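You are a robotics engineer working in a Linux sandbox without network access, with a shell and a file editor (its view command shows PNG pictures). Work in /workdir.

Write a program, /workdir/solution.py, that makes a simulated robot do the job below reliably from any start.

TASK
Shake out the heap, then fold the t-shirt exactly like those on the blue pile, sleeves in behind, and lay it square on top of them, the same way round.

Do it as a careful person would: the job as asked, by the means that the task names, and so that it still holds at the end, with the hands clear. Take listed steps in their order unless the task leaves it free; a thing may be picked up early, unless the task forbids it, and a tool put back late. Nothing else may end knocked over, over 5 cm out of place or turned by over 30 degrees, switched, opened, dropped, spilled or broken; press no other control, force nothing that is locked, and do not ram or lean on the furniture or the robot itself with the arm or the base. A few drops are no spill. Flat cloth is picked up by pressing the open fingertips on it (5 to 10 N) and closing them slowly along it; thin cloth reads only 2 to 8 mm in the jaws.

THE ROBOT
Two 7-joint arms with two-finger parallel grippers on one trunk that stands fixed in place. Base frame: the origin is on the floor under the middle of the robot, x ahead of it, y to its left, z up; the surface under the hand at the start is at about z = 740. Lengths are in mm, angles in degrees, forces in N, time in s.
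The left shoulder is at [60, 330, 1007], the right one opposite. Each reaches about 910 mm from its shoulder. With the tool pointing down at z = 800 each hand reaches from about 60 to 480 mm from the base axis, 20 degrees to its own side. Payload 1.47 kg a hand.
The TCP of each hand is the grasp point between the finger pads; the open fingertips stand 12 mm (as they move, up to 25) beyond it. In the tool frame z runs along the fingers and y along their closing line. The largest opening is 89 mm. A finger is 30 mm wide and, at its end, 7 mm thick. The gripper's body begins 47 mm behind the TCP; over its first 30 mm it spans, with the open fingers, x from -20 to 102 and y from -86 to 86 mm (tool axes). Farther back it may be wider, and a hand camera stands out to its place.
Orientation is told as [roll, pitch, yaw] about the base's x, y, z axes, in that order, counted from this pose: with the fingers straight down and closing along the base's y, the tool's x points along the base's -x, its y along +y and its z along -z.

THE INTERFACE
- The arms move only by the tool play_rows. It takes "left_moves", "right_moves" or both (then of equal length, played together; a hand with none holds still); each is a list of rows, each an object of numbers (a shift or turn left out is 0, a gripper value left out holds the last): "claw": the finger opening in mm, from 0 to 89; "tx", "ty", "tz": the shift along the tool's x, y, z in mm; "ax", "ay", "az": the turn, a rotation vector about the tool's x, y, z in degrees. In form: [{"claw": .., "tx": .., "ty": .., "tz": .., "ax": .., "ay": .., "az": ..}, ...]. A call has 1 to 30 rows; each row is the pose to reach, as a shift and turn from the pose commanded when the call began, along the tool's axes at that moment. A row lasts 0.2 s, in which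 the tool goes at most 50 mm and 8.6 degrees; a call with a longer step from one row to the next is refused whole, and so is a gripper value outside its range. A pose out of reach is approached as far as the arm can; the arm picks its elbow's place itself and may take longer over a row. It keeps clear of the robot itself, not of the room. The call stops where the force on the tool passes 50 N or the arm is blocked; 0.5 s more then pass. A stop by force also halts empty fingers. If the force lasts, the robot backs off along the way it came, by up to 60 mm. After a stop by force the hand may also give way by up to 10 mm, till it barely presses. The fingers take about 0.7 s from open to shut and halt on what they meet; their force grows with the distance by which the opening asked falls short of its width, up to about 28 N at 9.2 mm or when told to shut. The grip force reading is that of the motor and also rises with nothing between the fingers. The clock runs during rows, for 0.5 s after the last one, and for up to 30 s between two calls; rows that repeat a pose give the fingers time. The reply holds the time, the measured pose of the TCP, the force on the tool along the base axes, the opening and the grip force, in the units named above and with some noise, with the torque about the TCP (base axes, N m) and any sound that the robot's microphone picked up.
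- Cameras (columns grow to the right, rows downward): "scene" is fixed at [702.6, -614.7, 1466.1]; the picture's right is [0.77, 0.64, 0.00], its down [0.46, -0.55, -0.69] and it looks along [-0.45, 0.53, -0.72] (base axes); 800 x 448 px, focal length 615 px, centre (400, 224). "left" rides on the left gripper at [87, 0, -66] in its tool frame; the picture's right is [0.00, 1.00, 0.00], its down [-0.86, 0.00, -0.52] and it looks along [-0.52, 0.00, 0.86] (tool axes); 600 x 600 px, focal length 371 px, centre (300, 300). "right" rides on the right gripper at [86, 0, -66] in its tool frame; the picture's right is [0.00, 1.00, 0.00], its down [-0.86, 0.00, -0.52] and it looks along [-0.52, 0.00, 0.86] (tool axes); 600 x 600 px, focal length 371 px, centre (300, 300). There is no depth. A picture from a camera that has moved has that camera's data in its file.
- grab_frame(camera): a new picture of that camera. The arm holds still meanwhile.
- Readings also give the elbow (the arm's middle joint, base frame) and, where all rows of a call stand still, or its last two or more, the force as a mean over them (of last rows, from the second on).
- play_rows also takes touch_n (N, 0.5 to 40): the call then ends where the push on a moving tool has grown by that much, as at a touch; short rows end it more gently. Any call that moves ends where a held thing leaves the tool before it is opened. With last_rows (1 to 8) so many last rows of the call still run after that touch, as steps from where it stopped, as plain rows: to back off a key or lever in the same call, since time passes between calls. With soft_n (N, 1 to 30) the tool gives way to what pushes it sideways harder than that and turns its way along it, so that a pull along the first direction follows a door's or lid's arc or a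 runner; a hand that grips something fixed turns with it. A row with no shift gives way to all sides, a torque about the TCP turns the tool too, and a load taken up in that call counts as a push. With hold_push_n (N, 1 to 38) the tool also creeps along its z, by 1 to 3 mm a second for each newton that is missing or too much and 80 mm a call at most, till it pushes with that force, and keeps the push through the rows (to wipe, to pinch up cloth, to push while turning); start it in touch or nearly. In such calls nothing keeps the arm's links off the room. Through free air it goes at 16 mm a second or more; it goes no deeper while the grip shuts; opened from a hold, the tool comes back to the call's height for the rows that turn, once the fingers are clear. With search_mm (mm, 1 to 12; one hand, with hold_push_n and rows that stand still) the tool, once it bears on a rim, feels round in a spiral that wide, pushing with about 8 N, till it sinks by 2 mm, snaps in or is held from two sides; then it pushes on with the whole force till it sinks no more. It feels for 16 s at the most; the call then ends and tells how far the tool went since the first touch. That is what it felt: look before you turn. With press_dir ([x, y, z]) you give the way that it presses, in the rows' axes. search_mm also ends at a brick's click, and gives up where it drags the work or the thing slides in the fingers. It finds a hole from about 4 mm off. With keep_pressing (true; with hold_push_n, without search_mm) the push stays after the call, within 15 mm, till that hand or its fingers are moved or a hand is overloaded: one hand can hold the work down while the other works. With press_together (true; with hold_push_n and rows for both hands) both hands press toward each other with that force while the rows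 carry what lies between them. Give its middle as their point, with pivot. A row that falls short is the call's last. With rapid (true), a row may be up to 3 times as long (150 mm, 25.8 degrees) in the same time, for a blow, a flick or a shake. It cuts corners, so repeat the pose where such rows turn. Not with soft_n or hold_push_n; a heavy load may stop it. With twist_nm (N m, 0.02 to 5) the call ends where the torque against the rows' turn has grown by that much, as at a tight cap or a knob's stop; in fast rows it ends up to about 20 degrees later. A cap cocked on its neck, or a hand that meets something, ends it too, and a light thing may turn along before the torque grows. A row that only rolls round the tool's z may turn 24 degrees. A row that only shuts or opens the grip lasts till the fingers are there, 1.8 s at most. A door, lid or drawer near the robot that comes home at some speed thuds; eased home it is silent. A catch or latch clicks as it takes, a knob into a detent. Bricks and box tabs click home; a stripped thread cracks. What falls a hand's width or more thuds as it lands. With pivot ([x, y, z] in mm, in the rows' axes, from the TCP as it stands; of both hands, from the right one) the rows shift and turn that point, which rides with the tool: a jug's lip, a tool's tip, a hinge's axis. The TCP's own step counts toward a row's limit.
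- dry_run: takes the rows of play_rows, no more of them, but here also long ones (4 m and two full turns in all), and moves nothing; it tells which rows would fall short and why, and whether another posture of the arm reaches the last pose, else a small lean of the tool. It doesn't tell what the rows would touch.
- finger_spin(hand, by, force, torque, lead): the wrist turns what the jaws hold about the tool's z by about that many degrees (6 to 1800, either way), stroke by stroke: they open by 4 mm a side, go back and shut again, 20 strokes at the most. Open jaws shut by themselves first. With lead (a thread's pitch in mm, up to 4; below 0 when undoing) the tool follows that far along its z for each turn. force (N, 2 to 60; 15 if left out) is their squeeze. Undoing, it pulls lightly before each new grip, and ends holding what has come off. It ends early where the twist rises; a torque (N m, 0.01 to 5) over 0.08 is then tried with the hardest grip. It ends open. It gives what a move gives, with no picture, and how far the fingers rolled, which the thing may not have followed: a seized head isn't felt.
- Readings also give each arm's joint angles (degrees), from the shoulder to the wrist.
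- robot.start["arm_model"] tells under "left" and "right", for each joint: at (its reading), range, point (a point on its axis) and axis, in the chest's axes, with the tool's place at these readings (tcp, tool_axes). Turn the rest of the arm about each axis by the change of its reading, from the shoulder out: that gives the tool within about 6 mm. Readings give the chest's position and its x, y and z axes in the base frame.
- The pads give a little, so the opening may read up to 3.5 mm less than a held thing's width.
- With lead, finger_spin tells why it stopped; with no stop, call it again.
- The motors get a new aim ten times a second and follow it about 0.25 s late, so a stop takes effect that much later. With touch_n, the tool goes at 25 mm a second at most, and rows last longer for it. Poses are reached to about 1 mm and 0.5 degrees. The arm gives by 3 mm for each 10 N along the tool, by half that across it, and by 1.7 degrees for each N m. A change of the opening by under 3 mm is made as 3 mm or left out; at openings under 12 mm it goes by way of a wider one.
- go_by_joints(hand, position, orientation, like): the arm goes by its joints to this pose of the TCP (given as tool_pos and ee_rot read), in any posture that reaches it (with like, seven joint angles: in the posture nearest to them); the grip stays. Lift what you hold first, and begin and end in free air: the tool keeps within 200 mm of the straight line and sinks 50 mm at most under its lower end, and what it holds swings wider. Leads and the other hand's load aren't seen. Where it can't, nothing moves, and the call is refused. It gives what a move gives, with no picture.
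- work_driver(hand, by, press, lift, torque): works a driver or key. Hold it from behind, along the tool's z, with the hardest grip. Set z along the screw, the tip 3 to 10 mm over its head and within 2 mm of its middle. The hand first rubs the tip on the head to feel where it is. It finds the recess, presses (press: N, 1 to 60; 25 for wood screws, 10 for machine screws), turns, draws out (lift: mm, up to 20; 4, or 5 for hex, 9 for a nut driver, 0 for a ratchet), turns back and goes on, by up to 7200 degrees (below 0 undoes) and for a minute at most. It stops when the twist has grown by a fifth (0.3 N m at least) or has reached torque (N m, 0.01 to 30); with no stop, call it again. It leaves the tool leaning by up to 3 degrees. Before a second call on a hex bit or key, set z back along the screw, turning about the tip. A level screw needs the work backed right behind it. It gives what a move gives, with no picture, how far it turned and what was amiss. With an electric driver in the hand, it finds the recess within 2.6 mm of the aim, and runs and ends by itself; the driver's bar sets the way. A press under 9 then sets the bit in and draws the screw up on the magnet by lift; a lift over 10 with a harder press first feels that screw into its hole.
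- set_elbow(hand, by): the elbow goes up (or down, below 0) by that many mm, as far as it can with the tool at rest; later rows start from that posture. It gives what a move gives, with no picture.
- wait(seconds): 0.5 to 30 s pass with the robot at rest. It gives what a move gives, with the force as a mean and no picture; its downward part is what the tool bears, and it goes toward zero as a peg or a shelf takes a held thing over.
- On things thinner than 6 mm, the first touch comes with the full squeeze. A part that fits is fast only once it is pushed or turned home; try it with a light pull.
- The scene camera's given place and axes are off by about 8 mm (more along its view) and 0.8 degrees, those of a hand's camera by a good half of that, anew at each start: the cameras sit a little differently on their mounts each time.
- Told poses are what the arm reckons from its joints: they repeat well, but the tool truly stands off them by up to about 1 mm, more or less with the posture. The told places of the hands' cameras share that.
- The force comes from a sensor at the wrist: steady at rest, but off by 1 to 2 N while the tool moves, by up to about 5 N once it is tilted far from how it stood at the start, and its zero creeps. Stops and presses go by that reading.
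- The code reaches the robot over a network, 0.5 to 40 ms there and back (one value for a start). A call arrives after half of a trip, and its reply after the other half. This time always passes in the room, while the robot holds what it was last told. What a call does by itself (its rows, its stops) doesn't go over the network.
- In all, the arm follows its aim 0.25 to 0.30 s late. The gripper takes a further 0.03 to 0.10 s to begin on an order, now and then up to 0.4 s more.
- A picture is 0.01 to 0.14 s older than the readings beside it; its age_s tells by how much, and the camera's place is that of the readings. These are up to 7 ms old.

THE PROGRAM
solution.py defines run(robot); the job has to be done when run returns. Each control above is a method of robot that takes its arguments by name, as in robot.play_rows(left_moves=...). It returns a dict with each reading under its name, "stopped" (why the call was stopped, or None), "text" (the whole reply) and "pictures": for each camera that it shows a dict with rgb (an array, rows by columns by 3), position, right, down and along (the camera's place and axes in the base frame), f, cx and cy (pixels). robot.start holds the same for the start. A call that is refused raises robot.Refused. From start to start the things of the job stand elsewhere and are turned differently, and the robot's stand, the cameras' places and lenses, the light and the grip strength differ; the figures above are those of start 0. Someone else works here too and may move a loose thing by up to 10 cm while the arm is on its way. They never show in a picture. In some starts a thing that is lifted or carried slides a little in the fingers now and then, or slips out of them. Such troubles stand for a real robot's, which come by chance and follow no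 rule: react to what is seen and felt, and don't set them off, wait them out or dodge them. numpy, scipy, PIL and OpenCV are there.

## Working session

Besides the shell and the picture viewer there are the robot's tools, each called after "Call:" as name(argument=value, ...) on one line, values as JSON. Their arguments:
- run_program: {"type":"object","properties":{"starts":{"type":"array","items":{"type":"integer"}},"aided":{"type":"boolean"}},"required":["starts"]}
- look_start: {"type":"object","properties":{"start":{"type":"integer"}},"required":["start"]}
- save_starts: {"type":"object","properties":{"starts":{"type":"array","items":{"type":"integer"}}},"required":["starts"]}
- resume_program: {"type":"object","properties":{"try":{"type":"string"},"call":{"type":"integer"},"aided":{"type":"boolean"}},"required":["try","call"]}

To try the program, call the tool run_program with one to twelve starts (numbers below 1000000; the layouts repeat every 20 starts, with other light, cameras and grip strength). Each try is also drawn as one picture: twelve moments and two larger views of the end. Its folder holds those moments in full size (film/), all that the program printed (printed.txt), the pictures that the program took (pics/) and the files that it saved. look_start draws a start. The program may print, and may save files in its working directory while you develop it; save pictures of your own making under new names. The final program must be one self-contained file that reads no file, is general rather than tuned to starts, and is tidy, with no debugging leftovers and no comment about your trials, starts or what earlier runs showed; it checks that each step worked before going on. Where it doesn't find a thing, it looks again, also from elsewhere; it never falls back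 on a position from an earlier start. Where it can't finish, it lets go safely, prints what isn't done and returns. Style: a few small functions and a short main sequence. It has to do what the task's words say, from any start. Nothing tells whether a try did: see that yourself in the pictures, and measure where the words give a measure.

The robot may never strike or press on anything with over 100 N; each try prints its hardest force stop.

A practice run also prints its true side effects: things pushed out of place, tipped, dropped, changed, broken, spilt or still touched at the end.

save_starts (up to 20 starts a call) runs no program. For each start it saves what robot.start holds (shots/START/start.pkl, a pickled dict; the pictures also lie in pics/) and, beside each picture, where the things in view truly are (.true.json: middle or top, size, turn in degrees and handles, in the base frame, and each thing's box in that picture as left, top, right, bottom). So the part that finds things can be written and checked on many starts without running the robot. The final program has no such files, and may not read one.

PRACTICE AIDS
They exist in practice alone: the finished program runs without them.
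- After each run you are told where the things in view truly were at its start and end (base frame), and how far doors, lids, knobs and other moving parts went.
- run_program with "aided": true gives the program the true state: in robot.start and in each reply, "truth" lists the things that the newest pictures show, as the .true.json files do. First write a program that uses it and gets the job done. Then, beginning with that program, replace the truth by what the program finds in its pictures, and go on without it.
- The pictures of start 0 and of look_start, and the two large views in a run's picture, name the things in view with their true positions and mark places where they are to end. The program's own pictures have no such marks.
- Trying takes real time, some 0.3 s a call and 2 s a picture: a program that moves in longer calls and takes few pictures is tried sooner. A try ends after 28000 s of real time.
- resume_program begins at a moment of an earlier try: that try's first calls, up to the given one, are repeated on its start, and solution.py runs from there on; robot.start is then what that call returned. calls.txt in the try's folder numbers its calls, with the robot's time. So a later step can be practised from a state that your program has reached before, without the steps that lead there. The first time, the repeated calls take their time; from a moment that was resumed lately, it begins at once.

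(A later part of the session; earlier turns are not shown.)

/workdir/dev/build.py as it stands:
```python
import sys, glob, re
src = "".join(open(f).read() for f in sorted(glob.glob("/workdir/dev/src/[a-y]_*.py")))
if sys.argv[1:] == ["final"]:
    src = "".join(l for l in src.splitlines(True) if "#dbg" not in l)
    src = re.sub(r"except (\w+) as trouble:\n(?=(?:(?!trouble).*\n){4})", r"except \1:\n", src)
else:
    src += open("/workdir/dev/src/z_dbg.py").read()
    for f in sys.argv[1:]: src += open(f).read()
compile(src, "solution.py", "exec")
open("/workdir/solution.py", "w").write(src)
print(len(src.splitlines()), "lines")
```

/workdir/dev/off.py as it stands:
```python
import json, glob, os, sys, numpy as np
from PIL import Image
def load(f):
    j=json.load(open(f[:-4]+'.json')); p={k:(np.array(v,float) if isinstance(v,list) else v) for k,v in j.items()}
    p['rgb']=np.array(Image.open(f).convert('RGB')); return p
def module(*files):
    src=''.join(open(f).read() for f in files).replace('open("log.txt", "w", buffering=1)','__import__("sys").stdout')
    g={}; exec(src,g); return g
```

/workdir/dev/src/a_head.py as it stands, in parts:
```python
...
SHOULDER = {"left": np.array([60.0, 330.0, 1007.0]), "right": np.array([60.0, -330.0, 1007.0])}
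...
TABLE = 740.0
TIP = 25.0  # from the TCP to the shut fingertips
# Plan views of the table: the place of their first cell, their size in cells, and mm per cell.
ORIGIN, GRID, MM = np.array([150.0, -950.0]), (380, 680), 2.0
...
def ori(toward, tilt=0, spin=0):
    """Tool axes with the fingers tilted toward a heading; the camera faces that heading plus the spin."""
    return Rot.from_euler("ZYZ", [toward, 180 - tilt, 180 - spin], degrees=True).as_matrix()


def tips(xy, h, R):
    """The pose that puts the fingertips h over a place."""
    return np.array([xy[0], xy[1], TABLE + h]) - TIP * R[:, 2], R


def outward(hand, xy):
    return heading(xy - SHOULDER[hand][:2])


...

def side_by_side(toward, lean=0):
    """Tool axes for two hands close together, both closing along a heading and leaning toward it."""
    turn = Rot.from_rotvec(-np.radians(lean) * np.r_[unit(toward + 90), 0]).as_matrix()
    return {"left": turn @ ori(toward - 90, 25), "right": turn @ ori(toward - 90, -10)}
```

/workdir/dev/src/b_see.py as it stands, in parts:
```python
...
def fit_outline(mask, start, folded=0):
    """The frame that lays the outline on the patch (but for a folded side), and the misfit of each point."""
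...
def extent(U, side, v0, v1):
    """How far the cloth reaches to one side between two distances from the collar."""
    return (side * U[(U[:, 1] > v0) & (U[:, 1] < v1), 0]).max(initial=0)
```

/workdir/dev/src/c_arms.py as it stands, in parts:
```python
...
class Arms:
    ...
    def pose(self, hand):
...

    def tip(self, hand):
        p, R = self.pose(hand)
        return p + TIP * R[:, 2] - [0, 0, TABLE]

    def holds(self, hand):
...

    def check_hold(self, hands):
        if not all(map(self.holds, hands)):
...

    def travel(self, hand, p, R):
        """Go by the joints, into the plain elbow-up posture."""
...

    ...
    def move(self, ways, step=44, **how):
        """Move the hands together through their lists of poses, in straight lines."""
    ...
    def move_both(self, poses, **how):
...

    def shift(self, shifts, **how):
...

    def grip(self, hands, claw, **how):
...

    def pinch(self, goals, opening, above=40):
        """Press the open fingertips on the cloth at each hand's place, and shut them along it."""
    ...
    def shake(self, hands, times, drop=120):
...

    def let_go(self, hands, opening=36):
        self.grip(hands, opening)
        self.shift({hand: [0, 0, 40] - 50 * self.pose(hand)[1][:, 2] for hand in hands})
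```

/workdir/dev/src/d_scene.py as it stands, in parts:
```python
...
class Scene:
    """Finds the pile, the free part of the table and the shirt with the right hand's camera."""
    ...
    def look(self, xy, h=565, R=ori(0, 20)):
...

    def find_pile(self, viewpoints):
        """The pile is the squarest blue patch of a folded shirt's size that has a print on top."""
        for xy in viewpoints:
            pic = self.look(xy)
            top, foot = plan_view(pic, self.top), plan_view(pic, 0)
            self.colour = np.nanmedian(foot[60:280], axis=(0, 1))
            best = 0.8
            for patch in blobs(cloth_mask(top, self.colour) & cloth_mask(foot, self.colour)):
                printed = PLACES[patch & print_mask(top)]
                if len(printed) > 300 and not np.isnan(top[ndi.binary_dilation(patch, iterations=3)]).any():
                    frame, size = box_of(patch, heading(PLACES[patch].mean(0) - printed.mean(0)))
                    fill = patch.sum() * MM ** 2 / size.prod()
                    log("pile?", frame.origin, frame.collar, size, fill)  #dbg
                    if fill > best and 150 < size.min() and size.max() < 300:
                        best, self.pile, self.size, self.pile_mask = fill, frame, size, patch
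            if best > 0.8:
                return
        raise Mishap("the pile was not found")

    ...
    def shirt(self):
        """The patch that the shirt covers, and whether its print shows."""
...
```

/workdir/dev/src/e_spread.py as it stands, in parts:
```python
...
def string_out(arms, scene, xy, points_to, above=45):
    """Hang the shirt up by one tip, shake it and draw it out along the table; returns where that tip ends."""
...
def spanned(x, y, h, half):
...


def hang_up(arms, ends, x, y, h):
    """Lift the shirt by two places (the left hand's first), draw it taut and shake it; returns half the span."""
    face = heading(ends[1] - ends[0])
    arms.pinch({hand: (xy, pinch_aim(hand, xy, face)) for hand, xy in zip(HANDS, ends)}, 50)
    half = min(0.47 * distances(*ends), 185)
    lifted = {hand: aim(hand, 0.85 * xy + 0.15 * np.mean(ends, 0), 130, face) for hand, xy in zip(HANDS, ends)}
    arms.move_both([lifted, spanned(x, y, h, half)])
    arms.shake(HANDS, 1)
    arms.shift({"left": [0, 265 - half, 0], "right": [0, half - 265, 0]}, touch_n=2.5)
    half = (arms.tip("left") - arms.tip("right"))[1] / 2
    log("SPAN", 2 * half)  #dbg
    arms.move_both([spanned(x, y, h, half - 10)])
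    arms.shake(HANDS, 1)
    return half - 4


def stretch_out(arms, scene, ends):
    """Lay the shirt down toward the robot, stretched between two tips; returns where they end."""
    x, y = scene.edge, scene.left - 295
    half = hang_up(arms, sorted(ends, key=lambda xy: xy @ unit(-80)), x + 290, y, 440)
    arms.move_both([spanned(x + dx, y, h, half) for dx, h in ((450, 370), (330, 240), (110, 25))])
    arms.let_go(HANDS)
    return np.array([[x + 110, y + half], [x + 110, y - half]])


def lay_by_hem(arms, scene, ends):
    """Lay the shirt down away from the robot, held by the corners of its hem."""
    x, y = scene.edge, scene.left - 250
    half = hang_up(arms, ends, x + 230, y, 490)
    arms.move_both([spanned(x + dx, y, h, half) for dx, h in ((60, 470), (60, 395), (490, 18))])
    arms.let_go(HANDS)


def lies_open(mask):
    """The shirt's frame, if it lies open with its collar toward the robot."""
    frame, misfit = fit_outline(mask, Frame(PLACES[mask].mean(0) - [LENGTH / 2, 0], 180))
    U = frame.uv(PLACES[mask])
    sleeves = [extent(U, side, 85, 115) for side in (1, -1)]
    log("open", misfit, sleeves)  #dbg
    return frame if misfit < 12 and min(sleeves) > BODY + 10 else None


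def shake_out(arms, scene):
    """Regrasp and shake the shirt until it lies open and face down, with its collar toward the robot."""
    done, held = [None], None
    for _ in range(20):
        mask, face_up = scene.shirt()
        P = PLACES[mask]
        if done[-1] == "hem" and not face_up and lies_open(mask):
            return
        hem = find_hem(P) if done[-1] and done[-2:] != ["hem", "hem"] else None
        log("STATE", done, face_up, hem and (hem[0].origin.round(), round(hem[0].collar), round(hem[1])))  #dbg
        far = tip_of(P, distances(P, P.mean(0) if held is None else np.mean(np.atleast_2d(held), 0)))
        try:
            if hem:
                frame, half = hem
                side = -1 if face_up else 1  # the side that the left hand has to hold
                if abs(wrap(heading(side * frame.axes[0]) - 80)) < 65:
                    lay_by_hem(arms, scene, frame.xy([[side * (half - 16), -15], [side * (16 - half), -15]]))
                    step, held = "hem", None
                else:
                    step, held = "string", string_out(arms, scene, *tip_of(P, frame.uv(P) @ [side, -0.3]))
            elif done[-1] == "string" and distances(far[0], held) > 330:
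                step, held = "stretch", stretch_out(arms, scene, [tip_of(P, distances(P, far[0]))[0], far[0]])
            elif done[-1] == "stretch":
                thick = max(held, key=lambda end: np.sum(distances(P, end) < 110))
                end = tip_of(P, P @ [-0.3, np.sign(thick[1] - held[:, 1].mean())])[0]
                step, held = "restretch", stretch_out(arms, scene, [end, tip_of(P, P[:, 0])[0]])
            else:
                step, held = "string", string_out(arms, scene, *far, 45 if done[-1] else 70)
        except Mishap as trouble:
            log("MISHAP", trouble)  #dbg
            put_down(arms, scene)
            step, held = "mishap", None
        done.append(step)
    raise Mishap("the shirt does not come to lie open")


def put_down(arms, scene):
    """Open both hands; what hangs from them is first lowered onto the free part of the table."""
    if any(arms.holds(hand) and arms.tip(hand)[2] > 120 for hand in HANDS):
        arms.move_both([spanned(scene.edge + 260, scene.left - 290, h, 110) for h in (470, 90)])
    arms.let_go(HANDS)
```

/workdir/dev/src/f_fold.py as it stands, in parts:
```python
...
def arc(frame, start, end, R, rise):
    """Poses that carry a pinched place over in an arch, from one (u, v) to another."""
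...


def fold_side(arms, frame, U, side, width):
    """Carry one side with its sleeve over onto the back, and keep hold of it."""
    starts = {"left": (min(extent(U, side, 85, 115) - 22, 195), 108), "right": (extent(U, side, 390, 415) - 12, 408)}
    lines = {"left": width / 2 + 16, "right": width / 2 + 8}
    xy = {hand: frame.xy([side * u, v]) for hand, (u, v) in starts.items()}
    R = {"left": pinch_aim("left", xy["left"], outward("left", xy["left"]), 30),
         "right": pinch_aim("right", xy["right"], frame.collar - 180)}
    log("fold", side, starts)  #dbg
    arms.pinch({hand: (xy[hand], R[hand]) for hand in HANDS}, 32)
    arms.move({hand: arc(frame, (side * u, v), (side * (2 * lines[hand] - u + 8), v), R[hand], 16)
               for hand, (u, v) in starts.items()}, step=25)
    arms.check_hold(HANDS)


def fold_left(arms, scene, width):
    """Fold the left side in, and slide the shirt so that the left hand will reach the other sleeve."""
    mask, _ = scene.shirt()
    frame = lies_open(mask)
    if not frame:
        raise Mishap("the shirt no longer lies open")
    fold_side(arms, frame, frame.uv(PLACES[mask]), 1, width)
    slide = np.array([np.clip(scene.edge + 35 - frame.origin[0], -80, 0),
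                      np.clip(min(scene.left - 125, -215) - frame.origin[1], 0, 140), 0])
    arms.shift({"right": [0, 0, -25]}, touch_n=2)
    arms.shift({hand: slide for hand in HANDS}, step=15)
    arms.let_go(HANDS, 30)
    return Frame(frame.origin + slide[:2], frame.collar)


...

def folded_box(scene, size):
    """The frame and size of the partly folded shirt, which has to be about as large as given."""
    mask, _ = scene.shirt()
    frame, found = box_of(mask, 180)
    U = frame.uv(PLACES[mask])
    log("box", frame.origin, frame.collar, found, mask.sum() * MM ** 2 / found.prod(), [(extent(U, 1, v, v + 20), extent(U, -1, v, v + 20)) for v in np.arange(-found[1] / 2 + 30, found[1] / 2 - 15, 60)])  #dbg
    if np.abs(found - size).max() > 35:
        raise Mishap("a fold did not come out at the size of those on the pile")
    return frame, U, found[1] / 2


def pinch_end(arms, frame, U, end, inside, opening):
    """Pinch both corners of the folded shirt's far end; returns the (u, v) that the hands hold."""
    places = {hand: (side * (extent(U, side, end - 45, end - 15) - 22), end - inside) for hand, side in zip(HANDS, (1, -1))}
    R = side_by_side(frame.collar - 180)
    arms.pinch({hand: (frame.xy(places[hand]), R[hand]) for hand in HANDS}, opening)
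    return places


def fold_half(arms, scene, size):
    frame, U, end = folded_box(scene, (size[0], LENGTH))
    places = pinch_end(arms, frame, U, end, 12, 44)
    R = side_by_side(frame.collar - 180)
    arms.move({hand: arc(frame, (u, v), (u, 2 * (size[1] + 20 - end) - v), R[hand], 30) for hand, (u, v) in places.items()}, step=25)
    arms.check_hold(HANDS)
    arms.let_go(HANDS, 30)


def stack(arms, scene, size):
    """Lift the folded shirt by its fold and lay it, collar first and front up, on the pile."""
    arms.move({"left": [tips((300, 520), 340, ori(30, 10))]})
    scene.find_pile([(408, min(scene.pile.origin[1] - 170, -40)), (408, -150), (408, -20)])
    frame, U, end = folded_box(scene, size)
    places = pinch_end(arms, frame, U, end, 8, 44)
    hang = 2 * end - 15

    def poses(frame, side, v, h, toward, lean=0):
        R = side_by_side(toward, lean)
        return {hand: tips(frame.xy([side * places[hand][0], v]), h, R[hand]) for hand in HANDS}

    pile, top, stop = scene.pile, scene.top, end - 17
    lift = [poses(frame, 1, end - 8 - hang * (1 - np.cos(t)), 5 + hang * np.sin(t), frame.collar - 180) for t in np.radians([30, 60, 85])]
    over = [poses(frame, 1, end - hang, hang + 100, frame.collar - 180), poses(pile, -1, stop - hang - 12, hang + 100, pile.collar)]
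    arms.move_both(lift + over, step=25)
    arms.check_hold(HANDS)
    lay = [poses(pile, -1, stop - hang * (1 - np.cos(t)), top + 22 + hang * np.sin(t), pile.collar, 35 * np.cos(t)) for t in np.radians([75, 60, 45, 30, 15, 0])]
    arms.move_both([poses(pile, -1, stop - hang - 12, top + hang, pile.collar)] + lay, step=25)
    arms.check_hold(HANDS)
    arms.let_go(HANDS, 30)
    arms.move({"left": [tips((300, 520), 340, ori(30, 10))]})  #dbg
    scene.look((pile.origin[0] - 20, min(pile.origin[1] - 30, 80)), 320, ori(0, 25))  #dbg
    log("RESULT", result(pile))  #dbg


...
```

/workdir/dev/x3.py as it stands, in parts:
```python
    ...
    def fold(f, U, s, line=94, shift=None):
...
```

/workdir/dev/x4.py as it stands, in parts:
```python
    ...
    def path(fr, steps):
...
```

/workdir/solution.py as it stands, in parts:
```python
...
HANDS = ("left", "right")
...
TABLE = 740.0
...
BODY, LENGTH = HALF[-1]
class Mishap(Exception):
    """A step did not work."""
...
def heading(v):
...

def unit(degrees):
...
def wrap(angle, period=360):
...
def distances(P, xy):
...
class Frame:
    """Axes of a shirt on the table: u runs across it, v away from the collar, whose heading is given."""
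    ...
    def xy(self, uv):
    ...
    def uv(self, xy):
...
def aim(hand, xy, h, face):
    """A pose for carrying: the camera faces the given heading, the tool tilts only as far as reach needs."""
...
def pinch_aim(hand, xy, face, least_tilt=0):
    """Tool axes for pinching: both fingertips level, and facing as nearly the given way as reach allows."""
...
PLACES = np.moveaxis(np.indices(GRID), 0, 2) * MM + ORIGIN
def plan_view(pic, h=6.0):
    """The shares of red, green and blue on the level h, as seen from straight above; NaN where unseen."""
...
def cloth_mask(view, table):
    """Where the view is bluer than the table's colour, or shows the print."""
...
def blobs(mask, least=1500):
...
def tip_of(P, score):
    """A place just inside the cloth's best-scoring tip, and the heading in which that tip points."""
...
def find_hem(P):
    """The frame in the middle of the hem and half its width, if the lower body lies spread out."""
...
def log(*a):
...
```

View /tmp/m.png

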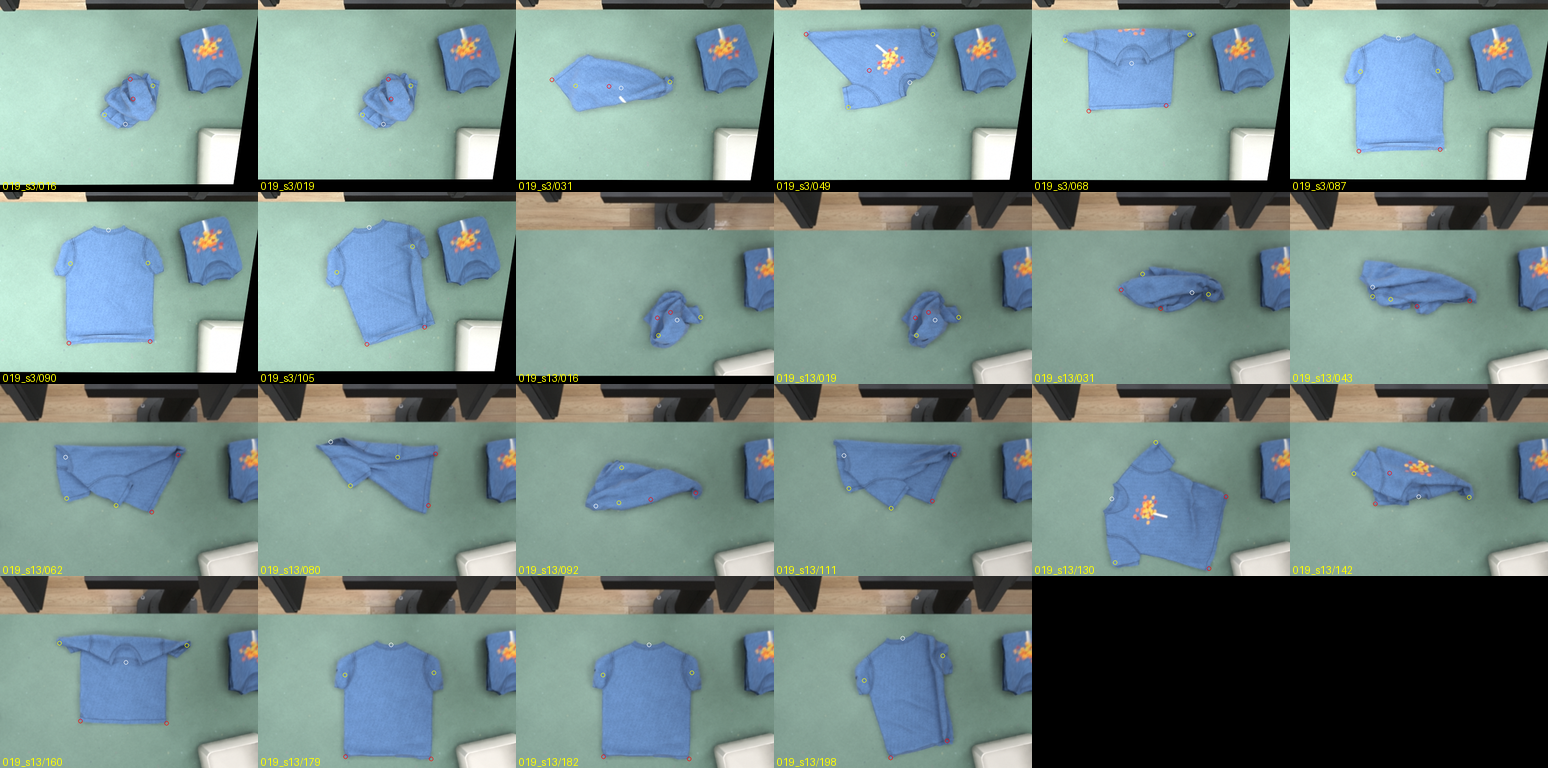

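```bash
cd /workdir; python3 - <<'E'
f='dev/src/e_spread.py'; s=open(f).read()
a=s.index('def hang_up'); b=s.index('def lies_open')
s=s[:a]+'''def stretch_out(arms, scene, ends):
    """Shake the shirt by two places (the left hand's first) and lay it down; returns where they end.

    If the taut span is that of the hem, it is laid away from the robot, else toward it.
    """
    face = heading(ends[1] - ends[0])
    arms.pinch({hand: (xy, pinch_aim(hand, xy, face)) for hand, xy in zip(HANDS, ends)}, 50)
    x, y, half = scene.edge, scene.left - 295, min(0.47 * distances(*ends), 185)
    lifted = {hand: aim(hand, 0.85 * xy + 0.15 * np.mean(ends, 0), 130, face) for hand, xy in zip(HANDS, ends)}
    arms.move_both([lifted, spanned(x + 260, y, 490, half)])
    arms.shake(HANDS, 1)
    arms.shift({"left": [0, 265 - half, 0], "right": [0, half - 265, 0]}, touch_n=2.5)
    half = (arms.tip("left") - arms.tip("right"))[1] / 2 - 4
    log("SPAN", 2 * half)  #dbg
    arms.move_both([spanned(x + 260, y, 490, half - 6)])
    arms.shake(HANDS, 1)
    if abs(half - (BODY - 15)) < 15:
        y, way = scene.left - 240, ((40, 470), (40, 395), (480, 18))
    else:
        way = (450, 370), (330, 240), (110, 25)
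    arms.move_both([spanned(x + dx, y, h, half) for dx, h in way])
    arms.let_go(HANDS)
    return np.array([[x + way[-1][0], y + side * half] for side in (1, -1)])


def next_ends(P, held):
    """After a stretch along a diagonal: the corner that hung down, with its neighbour along the hem or the shoulders."""
    apex = tip_of(P, P[:, 0])[0]
    ends = [tip_of(P, P @ [-0.3, side])[0] for side in (1, -1)]
    thin, thick = sorted(ends, key=lambda end: np.sum(distances(P, end) < 110))
    chord = Frame(thin, heading(thin - apex))
    U = chord.uv(P) * [-np.sign(chord.uv(thick)[0]), 1]
    bulge = [U[abs(U[:, 1] - v) < 6, 0].max(initial=-99) for v in np.linspace(0.3, 1, 8) * distances(thin, apex)]
    log("chord", distances(thin, apex), bulge)  #dbg
    along_hem = 1.1 * BODY < distances(thin, apex) < 2 * BODY and 0 < min(bulge) and max(bulge) < 35
    return sorted([thin if along_hem else thick, apex], key=lambda xy: xy @ unit(-80))


'''+s[b:]
a=s.index('def shake_out')
s=s[:a]+'''def shake_out(arms, scene):
    """Regrasp and shake the shirt until it lies open and face down, with its collar toward the robot."""
    done, held = [None], None
    for _ in range(24):
        mask, face_up = scene.shirt()
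        P = PLACES[mask]
        if done[-1] and not face_up and lies_open(mask):
            return
        hem = find_hem(P) if done[-1] and done[-2:] != ["hem", "hem"] else None
        log("STATE", done[-1], face_up, hem and (hem[0].origin.round(), round(hem[0].collar), round(hem[1])))  #dbg
        far = tip_of(P, distances(P, P.mean(0) if held is None else np.mean(np.atleast_2d(held), 0)))
        try:
            if hem:
                frame, half = hem
                side = -1 if face_up else 1  # the side that the left hand has to hold
                if abs(wrap(heading(side * frame.axes[0]) - 75)) < 90:
                    step, held = "hem", stretch_out(arms, scene, frame.xy([[side * (half - 16), -15], [side * (16 - half), -15]]))
                else:
                    step, held = "string", string_out(arms, scene, *tip_of(P, frame.uv(P) @ [side, -0.3]))
            elif done[-1] == "string" and distances(far[0], held) > 330:
                step, held = "stretch", stretch_out(arms, scene, [tip_of(P, distances(P, far[0]))[0], far[0]])
            elif done[-1] in ("stretch", "hem") and held[0, 0] < P[:, 0].mean():
                step, held = "restretch", stretch_out(arms, scene, next_ends(P, held))
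            else:
                step, held = "string", string_out(arms, scene, *far, 45 if done[-1] else 70)
        except Mishap as trouble:
            log("MISHAP", trouble)  #dbg
            put_down(arms, scene)
            step, held = "mishap", None
        done.append(step)
    raise Mishap("the shirt does not come to lie open")


def put_down(arms, scene):
    """Open both hands; what hangs from them is first lowered onto the free part of the table."""
    if any(arms.holds(hand) and arms.tip(hand)[2] > 120 for hand in HANDS):
        arms.move_both([spanned(scene.edge + 260, scene.left - 290, h, 110) for h in (470, 90)])
    arms.let_go(HANDS)


'''
open(f,'w').write(s)
f='dev/src/c_arms.py'; s=open(f).read()
s=s.replace("""        self.shift({hand: [0, 0, 40] - 50 * self.pose(hand)[1][:, 2] for hand in hands})
""","""        self.shift({hand: ([0, 0, 40] - 50 * self.pose(hand)[1][:, 2]) * (self.tip(hand)[2] < 200) for hand in hands})
""")
open(f,'w').write(s)
f='dev/src/d_scene.py'; s=open(f).read()
s=s.replace("best = 0.8\n","best = 0.72\n").replace("if best > 0.8:","if best > 0.72:")
open(f,'w').write(s)
f='dev/src/f_fold.py'; s=open(f).read()
s=s.replace('''lines = {"left": width / 2 + 16, "right": width / 2 + 8}''','''lines = {"left": width / 2 + 4, "right": width / 2 + 6}''')
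s=s.replace('''               for hand, (u, v) in starts.items()}, step=25)
    arms.check_hold(HANDS)
''','''               for hand, (u, v) in starts.items()}, step=25)
    arms.check_hold(HANDS)
    for hand in HANDS:
        arms.shift({hand: [0, 0, -25]}, touch_n=2)
''')
s=s.replace('''    arms.shift({"right": [0, 0, -25]}, touch_n=2)
''','')
open(f,'w').write(s)
E
cat > dev/res.py <<'E'
"""usage: res.py run stage  -> writes /tmp/h.py, a harness that rebuilds the Scene from that run's log"""
import sys, re, ast
run, stage = sys.argv[1:3]
L = open(f"/workdir/runs/{run}/log.txt").read().splitlines()
def nums(l): return [float(x) for x in re.findall(r"-?\d+\.?\d*", l)]
cal = nums(next(l for l in L if l.startswith("calibration")))[1:]
k = next(i for i, l in enumerate(L) if l.startswith("room"))
pile = nums([l for l in L[:k] if l.startswith("pile?")][-1]); room = nums(L[k])
open("/tmp/h.py", "w").write(f'''
def _init(self, arms):
    self.arms, self.error, self.top = arms, np.array({cal[:6]}), {cal[8]} - TABLE
    self.pile, self.size = Frame({pile[:2]}, {pile[2]}), np.array({pile[3:5]})
    self.pile_mask = (abs(self.pile.uv(PLACES)) < self.size / 2 + 5).all(2)
    self.edge, self.left, self.right = {room}
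    self.colour = np.nanmedian(plan_view(self.look((self.edge + 218, min(self.left - 270, -220))))[60:280], axis=(0, 1))
Scene.__init__ = _init
_stage = {stage}
if _stage >= 1: shake_out = lambda *a: None
if _stage >= 2: fold_left = lambda arms, scene, w: Frame(PLACES[scene.shirt()[0]].mean(0) - [LENGTH / 2, -30], 180)
if _stage >= 3: fold_right = lambda *a: None
if _stage >= 4: fold_half = lambda *a: None
''')
E
python3 dev/res.py 019_start3 1; python3 dev/build.py /tmp/h.py; sed -n 84,88p runs/019_start3/calls.txt | cut -c1-100
cat > /tmp/t.py <<'E'
import sys; sys.path.insert(0,'dev')
from off import *
globals().update(module('solution.py'))
for f in ['019_start3/raw_049','019_start13/raw_062','019_start13/raw_080','019_start13/raw_111']:
    v=np.array(Image.open('runs/'+f+'.png')).astype('f4')+1; v=cv2.GaussianBlur(v,(0,0),.7); t=v.sum(2,keepdims=True); v=v/np.where(t>45,t,np.nan)
    col=np.nanmedian(v[60:280],axis=(0,1))
    m=max(blobs(cloth_mask(v,col)&(PLACES[...,1]>-750)&(PLACES[...,1]<(-60 if '13' in f else -135))&(PLACES[...,0]>195)),key=np.sum)
    print(f); find_hem(PLACES[m]); print(np.round(next_ends(PLACES[m],None)))
E
python3 /tmp/t.py
```

```text
699 lines
84 179.5 s play_rows
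85 182.6 s play_rows
86 186.5 s play_rows
87 186.5 s grab_frame
88 187.4 s play_rows
019_start3/raw_049
hem 0.84
chord 292.07 [-7.63, -16.2, -23.99, -32.56, -39.39, -2.9, 7.37, 17.45]
[[ 275. -188.]
 [ 532. -496.]]
019_start13/raw_062
hem 0.84
chord 238.98 [14.58, 15.8, 16.28, 15.77, 16.25, 16.48, 18.69, 17.93]
[[ 392. -113.]
 [ 600. -231.]]
019_start13/raw_080
hem 0.84
chord 428.44 [56.84, 65.48, 5.75, 8.5, 12.58, 17.04, 22.26, 15.06]
[[ 389. -130.]
 [ 604. -174.]]
019_start13/raw_111
hem 0.85
chord 309.28 [45.28, 62.03, 77.48, 90.12, 70.55, 13.54, 10.0, 18.29]
[[ 587. -342.]
 [ 367. -537.]]
```

Call:
resume_program(try="019_start3", call=86, aided=true)

```text
start 3: the program ran to its end; ended at 330 s after 65 calls; force stops 0; side effects: none; picture: runs/020_start3/film.png
truly, at the start (base frame, mm): blue painting t-shirt middle [518.0, -291.0, 772.0], its own corners (two of the hem, then the upper outer ends) [[439.0, -295.0, 741.0], [511.0, -286.0, 741.0], [568.0, -389.0, 741.0], [463.0, -214.0, 741.0]], the middle of its top edge [602.0, -313.0, 745.0], 20% lying open; folded painting t-shirt middle [371.0, -23.0, 771.0], turned -75.0 degrees; folded painting t-shirt middle [381.0, -10.0, 750.0], turned -78.0 degrees
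truly, at the end (base frame, mm): blue painting t-shirt middle [306.0, -41.0, 797.0], its own corners (two of the hem, then the upper outer ends) [[319.0, 20.0, 787.0], [358.0, -78.0, 783.0], [365.0, -78.0, 788.0], [321.0, -10.0, 811.0]], the middle of its top edge [446.0, -16.0, 783.0], 24% lying open; folded painting t-shirt middle [371.0, -23.0, 771.0], turned -75.0 degrees; folded painting t-shirt middle [381.0, -10.0, 750.0], turned -78.0 degrees
```

```bash
cd /workdir; grep -v '^#' runs/020_start3/log.txt | cut -c1-260; tail -12 runs/020_start3/log.txt | cut -c1-190; cat > dev/crop.py <<'E'
import sys
from PIL import Image, ImageDraw
n=int(sys.argv[1]); sc=float(sys.argv[2]); x0,x1,y0,y1=map(float,sys.argv[3].split(',')); fs=sys.argv[4:]
box=tuple(int(v) for v in ((y0+950)/2,(x0-150)/2,(y1+950)/2,(x1-150)/2))
w,h=int((box[2]-box[0])*sc),int((box[3]-box[1])*sc)
M=Image.new('RGB',(w*n,h*((len(fs)+n-1)//n)))
for k,f in enumerate(fs):
    i=Image.open(f).convert('RGB').crop(box).resize((w,h),Image.LANCZOS)
    ImageDraw.Draw(i).text((3,h-12),f.replace('runs/','').replace('.png','').replace('start','s').replace('plan_',''),fill=(255,255,0))
    M.paste(i,((k%n)*w,(k//n)*h))
M.save('/tmp/m.png')
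E
python3 dev/crop.py 3 1.2 150,720,-560,160 $(ls runs/020_start3/plan_*.png | tail -n +2)
```

```text
fit [271.81, -376.15] 180.98 [2.88, 4.29, 5.62, 6.0, 10.93]
open 5.62 [184.28, 181.8]
fold 1 {'left': [162.28, 108], 'right': [147.52, 408]}
fit [220.13, -272.33] 187.18 [2.84, 6.71, 9.78, 11.23, 16.63]
left fold 9.78 [75.97, 82.36, 92.98, 75.06, 85.17, 93.55, 93.51]
fold -1 {'left': [195, 108], 'right': [146.28, 408]}
box [436.75, -239.31] 181.33 [165.86, 432.02] 0.88 [[53.26, 78.65], [67.91, 76.24], [80.56, 75.4], [67.21, 75.03], [77.63, 80.37], [82.56, 79.82], [82.93, 82.93]]
pile? [367.94, -17.76] 14.04 [177.05, 220.22] 0.84
box [345.39, -243.29] 183.58 [167.92, 225.93] 0.9 [[82.34, 83.96], [83.96, 79.47], [83.96, 79.59], [75.35, 81.22]]
rasp_force: 27.8
right_joint angles: [12.5, -32.8, 23.8, 181.6, -52.7, -12.3, 164.7]
right_elbow: [-60.0, -335.0, 1279.0]
right hand out of reach, approached as far as the arm can: row 20 (row 20: the arm would meet the robot's body; short by 8.0 mm and 0.0 degrees)
left joints allow a turn about the tool's z of: [240.0, -100.0]
right joints allow a turn about the tool's z of: [10.0, -80.0]
chest position: [-0.0, 0.2, 1006.9]
chest axes: [[1.0, 0.0, 0.0], [0.0, 1.0, -0.0001], [0.0, 0.0001, 1.0]]
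RESTART a hand fell short of its aim
#63 [1025s 328]   | l [263, 17, 78] F[0.0, 0.5, 0.9] w5.6 g28 j70 | r [293, -100, 85] F[-0.2, 0.7, 0.3] w6.0 g28 j165
rasp_force: 27.8
right_joint angles: [12.5, -32.8, 23.8, 181.6, -52.7, -12.3, 164.7]
right_elbow: [-60.0, -335.0, 1279.0]
right hand out of reach, approached as far as the arm can: row 20 (row 20: the arm would meet the robot's body; short by 8.0 mm and 0.0 degrees)
left joints allow a turn about the tool's z of: [240.0, -100.0]
right joints allow a turn about the tool's z of: [10.0, -80.0]
chest position: [-0.0, 0.2, 1006.9]
chest axes: [[1.0, 0.0, 0.0], [0.0, 1.0, -0.0001], [0.0, 0.0001, 1.0]]
RESTART a hand fell short of its aim
#64 [1030s 329]  claw36  | l [263, 17, 78] F[0.0, 0.8, 0.4] w35.6 g0 j70 | r [293, -100, 85] F[0.0, 0.3, 0.3] w36.0 g0 j165
#65 [1037s 330]   | l [233, 32, 155] F[0.3, 0.4, 0.0] w35.6 g0 j30 | r [269, -115, 166] F[-0.3, 0.4, 0.4] w36.0 g0 j162
```

View /tmp/m.png

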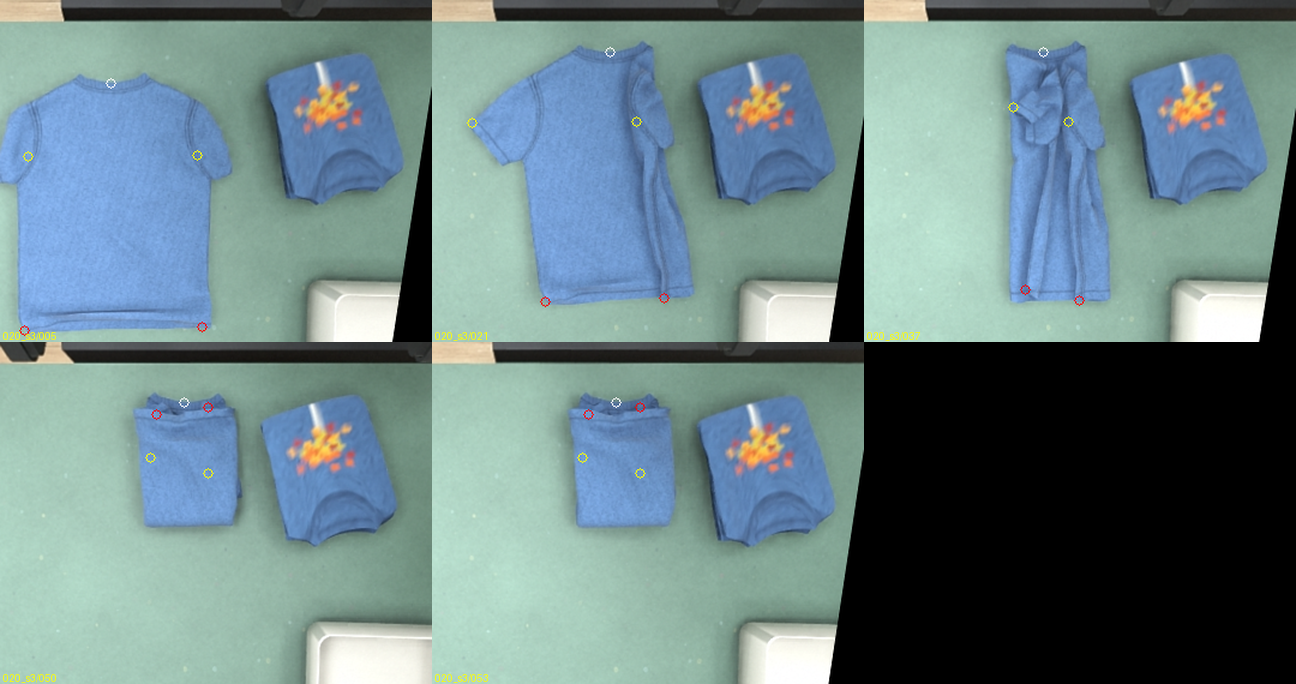

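```bash
cd /workdir; ls runs/020_start3/film runs/020_start3/pics | tr '\n' ' '; python3 - <<'E'
from PIL import Image
import glob
a=Image.open('runs/020_start3/film.png'); print(a.size)
fs=sorted(glob.glob('runs/020_start3/pics/*right.png'))
M=Image.new('RGB',(1500,620))
for k,f in enumerate(fs[-4:-2]): M.paste(Image.open(f).crop((120,90,360,400)).resize((480,620),Image.LANCZOS),(480*k,0))
w,h=a.size
M.paste(a.crop((0,int(h*.62),w//2,h)).resize((540,int(540*(h*.38)/(w//2)))),(960,0))
M.paste(a.crop((w//2,int(h*.62),w,h)).resize((540,int(540*(h*.38)/(w//2)))),(960,310))
M.save('/tmp/m.png')
E
cat > /tmp/h.py <<'E'
def _run(robot):
    arms = Arms(robot)
    def sbs(toward, lean, tl, tr):
        turn = Rot.from_rotvec(-np.radians(lean) * np.r_[unit(toward + 90), 0]).as_matrix()
        return {"left": turn @ ori(toward - 90, tl), "right": turn @ ori(toward + 90, tr)}
    arms.travel("left", *tips((400, 100), 300, ori(-90, 30)))
    arms.travel("right", *tips((400, -330), 300, ori(0, 0)))
    arms.move({"right": [tips((400, -330), 300, ori(90, 30))]})
    def dry(seq):
        moves = {}
        for hand in HANDS:
            p0, R0 = arms.pose(hand)
            rows = [[*(p - p0) @ R0, *Rot.from_matrix(R0.T @ R).as_rotvec(degrees=True)] for p, R in [s[hand] for s in seq]]
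            moves[hand + "_moves"] = [dict(zip(("tx", "ty", "tz", "ax", "ay", "az"), map(float, row)), claw=5) for row in rows]
        t = robot.dry_run(**moves)["text"]
        return " / ".join(l for l in t.splitlines() if "row" in l)[:230]
    def poses(f, half, v, h, toward, lean, tl, tr):
        R = sbs(toward, lean, tl, tr)
        return {hand: tips(f.xy([s * half, v]), h, R[hand]) for hand, s in zip(HANDS, (-1, 1))}
    f = Frame((400, -150), 0)
    for tl, tr in ((25, 25), (30, 25), (30, 30), (35, 30), (35, 35)):
        for half in (55, 65, 75):
            log(tl, tr, half, dry([poses(f, half, 0, 300, 0, 0, tl, tr)]))
    for c, psi in (((370, 54), -23), ((371, -23), 15), ((379, 36), 29), ((347, 98), 1), ((345, 48), 1), ((397, 115), -21), ((431, 165), -14), ((468, 146), 6), ((481, 62), 13), ((372, 12), -7)):
        p = Frame(c, psi)
        for lean in (15, 30):
            log(c, psi, lean, dry([poses(Frame((450, -240), 0), 75, 0, 300, 0, 0, 32, 32), poses(p, 75, -150, 310, psi, 0, 32, 32), poses(p, 75, -40, 220, psi, lean / 2, 32, 32), poses(p, 75, 70, 60, psi, lean, 32, 32)]))
E
python3 dev/build.py /tmp/h.py
```

```text
runs/020_start3/film: 00_0s.png 01_18s.png 02_47s.png 03_65s.png 04_84s.png 05_103s.png 06_138s.png 07_164s.png 08_194s.png 09_232s.png 10_290s.png 11_330s.png  runs/020_start3/pics: 114_right.json 114_right.png 117_right.json 117_right.png 136_right.json 136_right.png 155_right.json 155_right.png 170_right.json 170_right.png 173_right.json 173_right.png (1280, 1000)
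713 lines
```

View /tmp/m.png

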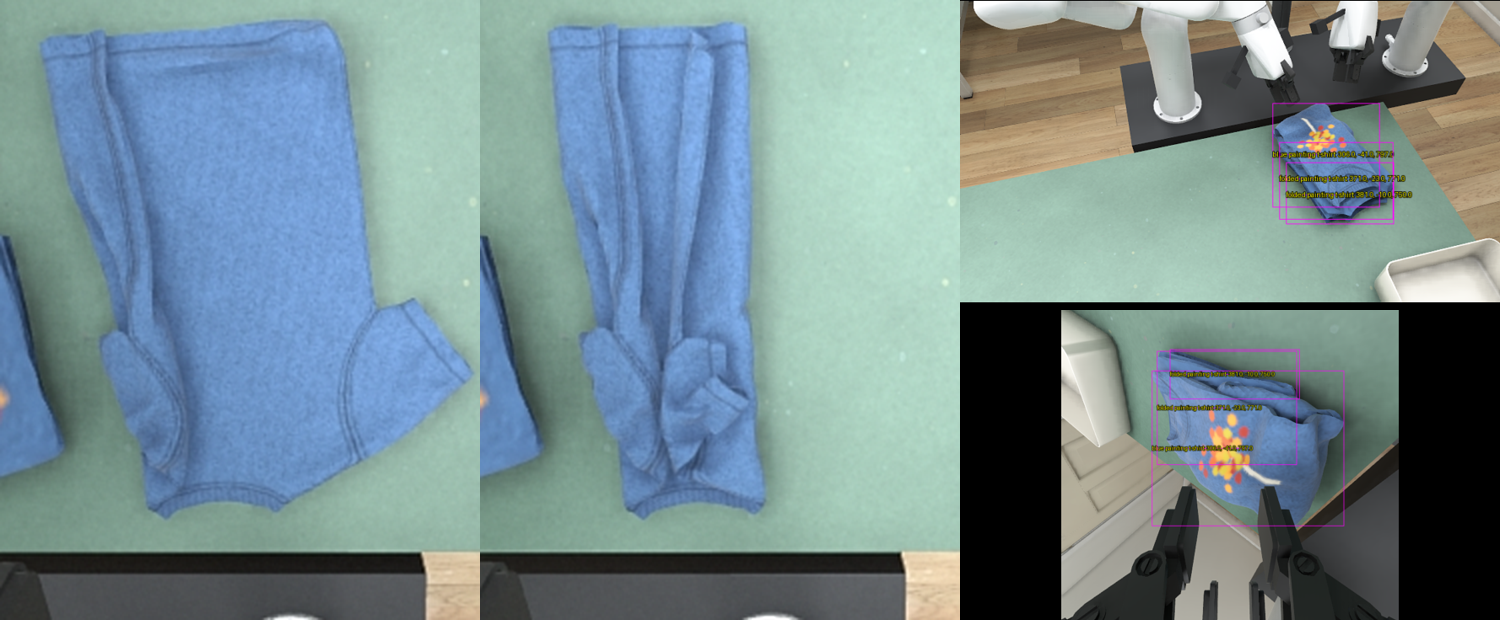

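Call:
run_program(starts=[0], aided=true)

```text
start 0: the program ran to its end; ended at 10 s after 38 calls; force stops 0; side effects: none; picture: runs/021_start0/film.png
truly, at the start (base frame, mm): blue painting t-shirt middle [512.0, -259.0, 772.0], its own corners (two of the hem, then the upper outer ends) [[591.0, -254.0, 741.0], [519.0, -263.0, 741.0], [463.0, -161.0, 741.0], [567.0, -336.0, 741.0]], the middle of its top edge [428.0, -237.0, 745.0], 21% lying open; folded painting t-shirt middle [370.0, 54.0, 771.0], turned -113.0 degrees; folded painting t-shirt middle [379.0, 58.0, 750.0], turned -116.0 degrees; washing basket middle [769.0, 73.0, 782.0], turned 86.0 degrees
truly, at the end (base frame, mm): blue painting t-shirt middle [512.0, -259.0, 772.0], its own corners (two of the hem, then the upper outer ends) [[591.0, -254.0, 741.0], [519.0, -263.0, 741.0], [463.0, -161.0, 741.0], [567.0, -336.0, 741.0]], the middle of its top edge [428.0, -237.0, 745.0], 21% lying open; folded painting t-shirt middle [370.0, 54.0, 771.0], turned -113.0 degrees; folded painting t-shirt middle [379.0, 58.0, 750.0], turned -116.0 degrees
```

```bash
cd /workdir; cut -c1-250 runs/021_start0/log.txt
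```

```text
#1 [1s 2] joints  | l [400, 100, 300] F[-0.8, -0.1, 0.7] w88.8 g0 j-73
#2 [3s 6] joints  | r [400, -330, 300] F[0.0, -0.1, 0.0] w88.8 g0 j-0
#3 [5s 9]   | r [400, -330, 300] F[0.0, -0.3, 0.2] w88.8 g0 j-101
25 25 55 every row is in reach
25 25 65 every row is in reach
25 25 75 every row is in reach
30 25 55 every row is in reach
30 25 65 every row is in reach
30 25 75 every row is in reach
30 30 55 every row is in reach
30 30 65 every row is in reach
30 30 75 every row is in reach
35 30 55 every row is in reach
35 30 65 every row is in reach
35 30 75 every row is in reach
35 35 55 every row is in reach
35 35 65 every row is in reach
35 35 75 every row is in reach
[370, 54] -23 15 every row is in reach
[370, 54] -23 30 every row is in reach
[371, -23] 15 15 every row is in reach
[371, -23] 15 30 every row is in reach
[379, 36] 29 15 every row is in reach
[379, 36] 29 30 every row is in reach
[347, 98] 1 15 left hand would fall short: row 4 (row 4: joint 4 at its end (1 is at the shoulder); short by 25.0 mm and 1.0 degrees; another posture of the arm reaches the last pose)
[347, 98] 1 30 left hand would fall short: row 4 (row 4: joint 4 at its end (1 is at the shoulder); short by 76.0 mm and 6.0 degrees; no clear posture reaches the last pose from here; it does with the tool turned by [-13.0, 0.0, -8.0] degrees ab
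[345, 48] 1 15 every row is in reach
[345, 48] 1 30 left hand would fall short: row 4 (row 4: the arm would meet the robot's body; short by 12.0 mm and 1.0 degrees; another posture of the arm reaches the last pose)
[397, 115] -21 15 every row is in reach
[397, 115] -21 30 every row is in reach
[431, 165] -14 15 every row is in reach
[431, 165] -14 30 every row is in reach
[468, 146] 6 15 every row is in reach
[468, 146] 6 30 every row is in reach
[481, 62] 13 15 every row is in reach
[481, 62] 13 30 every row is in reach
[372, 12] -7 15 every row is in reach
[372, 12] -7 30 every row is in reach
```

```bash
cd /workdir; python3 - <<'E'
f='dev/src/a_head.py'; s=open(f).read()
s=s.replace('''def tips(xy, h, R):
    """The pose that puts the fingertips h over a place."""
    return np.array([xy[0], xy[1], TABLE + h]) - TIP * R[:, 2], R
''','''def to_tips(R):
    """From the TCP to where the shut fingertips meet the table: with their lower corner, if they tilt."""
    return 25 * R[:, 2] - 13 * np.clip(4 * R[2, 0], -1, 1) * R[:, 0]


def tips(xy, h, R):
    """The pose that puts the fingertips h over a place."""
    return np.array([xy[0], xy[1], TABLE + h]) - to_tips(R), R
''').replace("TIP = 25.0  # from the TCP to the shut fingertips\n","")
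a=s.index('def side_by_side')
s=s[:a]+'''def side_by_side(toward, lean=0, roll=0):
    """Tool axes for two hands close together, in a V, both closing along a heading and leaning toward it."""
    turn = Rot.from_rotvec(-np.radians(lean) * np.r_[unit(toward + 90), 0]).as_matrix()
    return {"left": turn @ ori(toward - 90, 32 - roll), "right": turn @ ori(toward + 90, 32 + roll)}


'''
open(f,'w').write(s)
f='dev/src/c_arms.py'; s=open(f).read()
s=s.replace("p + TIP * R[:, 2] - [0, 0, TABLE]","p + to_tips(R) - [0, 0, TABLE]")
open(f,'w').write(s)
f='dev/src/e_spread.py'; s=open(f).read()
s=s.replace("y, way = scene.left - 240, ((40, 470), (40, 395), (480, 18))","y, way = scene.left - 220, ((15, 470), (15, 395), (445, 15))")
open(f,'w').write(s)
f='dev/src/f_fold.py'; s=open(f).read()
a=s.index('def arc'); b=s.index('def folded_box')
s=s[:a]+'''def arc(frame, start, end, R, rise, pull=(0, 0)):
    """Poses that carry a pinched (u, v) over in an arch to another; on the way up they pull the shirt along."""
    start, end = np.array(start, float), np.array(end, float)
    return [tips(frame.xy(start + (end - start) * (1 - np.cos(t)) / 2 + np.multiply(pull, min(t, 1))),
                 rise * t / np.pi + 0.4 * distances(start, end) * np.sin(t), R) for t in np.linspace(0, np.pi, 10)[1:]]


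def fold_side(arms, frame, U, side, width, pull=0):
    """Carry one side with its sleeve over onto the back."""
    starts = {"left": (min(extent(U, side, 85, 115) - 14, 200), 108), "right": (extent(U, side, 390, 415) - 8, 408)}
    # The cloth that the fingers gather up is lost to the flap, so the hands turn about lines outside the fold.
    lines = {"left": width / 2 + 18, "right": width / 2 + 18}
    xy = {hand: frame.xy([side * u, v]) for hand, (u, v) in starts.items()}
    R = {"left": pinch_aim("left", xy["left"], outward("left", xy["left"]), 30),
         "right": pinch_aim("right", xy["right"], frame.collar - 180)}
    log("fold", side, starts, pull)  #dbg
    arms.pinch({hand: (xy[hand], R[hand]) for hand in HANDS}, 28)
    arms.move({hand: arc(frame, (side * u, v), (side * (2 * lines[hand] - u), v), R[hand], 10, (pull, 0))
               for hand, (u, v) in starts.items()}, step=20)
    arms.check_hold(HANDS)
    arms.let_go(HANDS, 24)


def fold_left(arms, scene, width):
    """Fold the left side in, drawing the shirt so far over that the left hand will reach the other sleeve."""
    mask, _ = scene.shirt()
    frame = lies_open(mask)
    if not frame:
        raise Mishap("the shirt no longer lies open")
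    short = distances(frame.xy([-195, 108]), SHOULDER["left"][:2]) - 825
    pull = np.clip(short, 0, max(scene.left - 145 - frame.xy([0, 108])[1], 0))
    fold_side(arms, frame, frame.uv(PLACES[mask]), 1, width, pull)
    return Frame(frame.xy([pull, 0]), frame.collar)


def fold_right(arms, scene, guess, width):
    mask, _ = scene.shirt()
    frame, misfit = fit_outline(mask, guess, folded=1)
    U = frame.uv(PLACES[mask])
    log("left fold", misfit, [round(extent(U, 1, v, v + 20)) for v in range(30, 420, 60)])  #dbg
    if misfit > 16 or abs(extent(U, 1, 0, LENGTH) - width / 2) > 25:
        raise Mishap("the first side is not folded straight")
    fold_side(arms, frame, U, -1, width)


'''+s[b:]
s=s.replace("(side * (extent(U, side, end - 45, end - 15) - 22), end - inside)","(side * (extent(U, side, end - 45, end - 15) - 16), end - inside)")
s=s.replace("R[hand], 30) for hand, (u, v) in places","R[hand], 26) for hand, (u, v) in places")
s=s.replace("[(extent(U, 1, v, v + 20), extent(U, -1, v, v + 20)) for v in","[(round(extent(U, 1, v, v + 20)), round(extent(U, -1, v, v + 20))) for v in")
a=s.index('    hang = 2 * end - 15'); b=s.index('    arms.move({"left": [tips((300, 520), 340, ori(30, 10))]})  #dbg')
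s=s[:a]+'''    pile, top, hang = scene.pile, scene.top, 2 * end - 30
    roll, stop = np.clip((pile.origin[1] - 30) / 7, -5, 15), end - 42

    def lifting(v, h):
        return {hand: tips(frame.xy([places[hand][0], v]), h, R) for hand, R in side_by_side(frame.collar - 180).items()}

    def laying(v, h, lean=0):
        return {hand: tips(pile.xy([-places[hand][0], v]), top + h, R) for hand, R in side_by_side(pile.collar, lean, roll).items()}

    up = [lifting(end - 8 - hang * (1 - np.cos(t)), hang * np.sin(t)) for t in np.radians([30, 60, 85])]
    arms.move_both(up + [lifting(end - hang, top + hang + 60), laying(stop - hang - 12, hang + 60)], step=25)
    arms.check_hold(HANDS)
    down = [laying(stop - hang * (1 - np.cos(t)), 16 + hang * np.sin(t), 12 * np.cos(t)) for t in np.radians([75, 60, 45, 30, 15, 0])]
    arms.move_both([laying(stop - hang - 12, hang + 5)] + down, step=25)
    arms.check_hold(HANDS)
    arms.grip(HANDS, 44)
    arms.shift({hand: [*-15 * unit(pile.collar), 80] for hand in HANDS})
'''+s[b:]
open(f,'w').write(s)
E
python3 dev/res.py 019_start3 1; python3 dev/build.py /tmp/h.py
```

```text
701 lines
```

Call:
resume_program(try="019_start3", call=86, aided=true)

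```text
start 3: the program ran to its end; ended at 220 s after 20 calls; force stops 0; side effects: none; picture: runs/022_start3/film.png
truly, at the start (base frame, mm): blue painting t-shirt middle [518.0, -291.0, 772.0], its own corners (two of the hem, then the upper outer ends) [[439.0, -295.0, 741.0], [511.0, -286.0, 741.0], [568.0, -389.0, 741.0], [463.0, -214.0, 741.0]], the middle of its top edge [602.0, -313.0, 745.0], 20% lying open; folded painting t-shirt middle [371.0, -23.0, 771.0], turned -75.0 degrees; folded painting t-shirt middle [381.0, -10.0, 750.0], turned -78.0 degrees
truly, at the end (base frame, mm): blue painting t-shirt middle [487.0, -310.0, 747.0], its own corners (two of the hem, then the upper outer ends) [[701.0, -179.0, 754.0], [699.0, -431.0, 747.0], [415.0, -506.0, 741.0], [411.0, -237.0, 762.0]], the middle of its top edge [292.0, -300.0, 742.0], 76% lying open; folded painting t-shirt middle [371.0, -23.0, 771.0], turned -75.0 degrees; folded painting t-shirt middle [381.0, -10.0, 750.0], turned -78.0 degrees
```

```bash
cd /workdir; grep -v '^#' runs/022_start3/log.txt | cut -c1-330; python3 dev/crop.py 3 1.2 150,720,-560,160 $(ls runs/022_start3/plan_*.png | tail -n +2)
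```

```text
fit [271.77, -374.4] 180.77 [2.93, 4.23, 5.9, 6.18, 11.71]
open 5.9 [184.91, 183.14]
fold 1 {'left': [170.91, 108], 'right': [151.18, 408]} 103.95
fit [272.05, -308.03] 184.05 [4.09, 7.32, 10.27, 12.98, 15.36]
left fold 10.27 [90, 105, 115, 100, 116, 123, 123]
RESTART the first side is not folded straight
```

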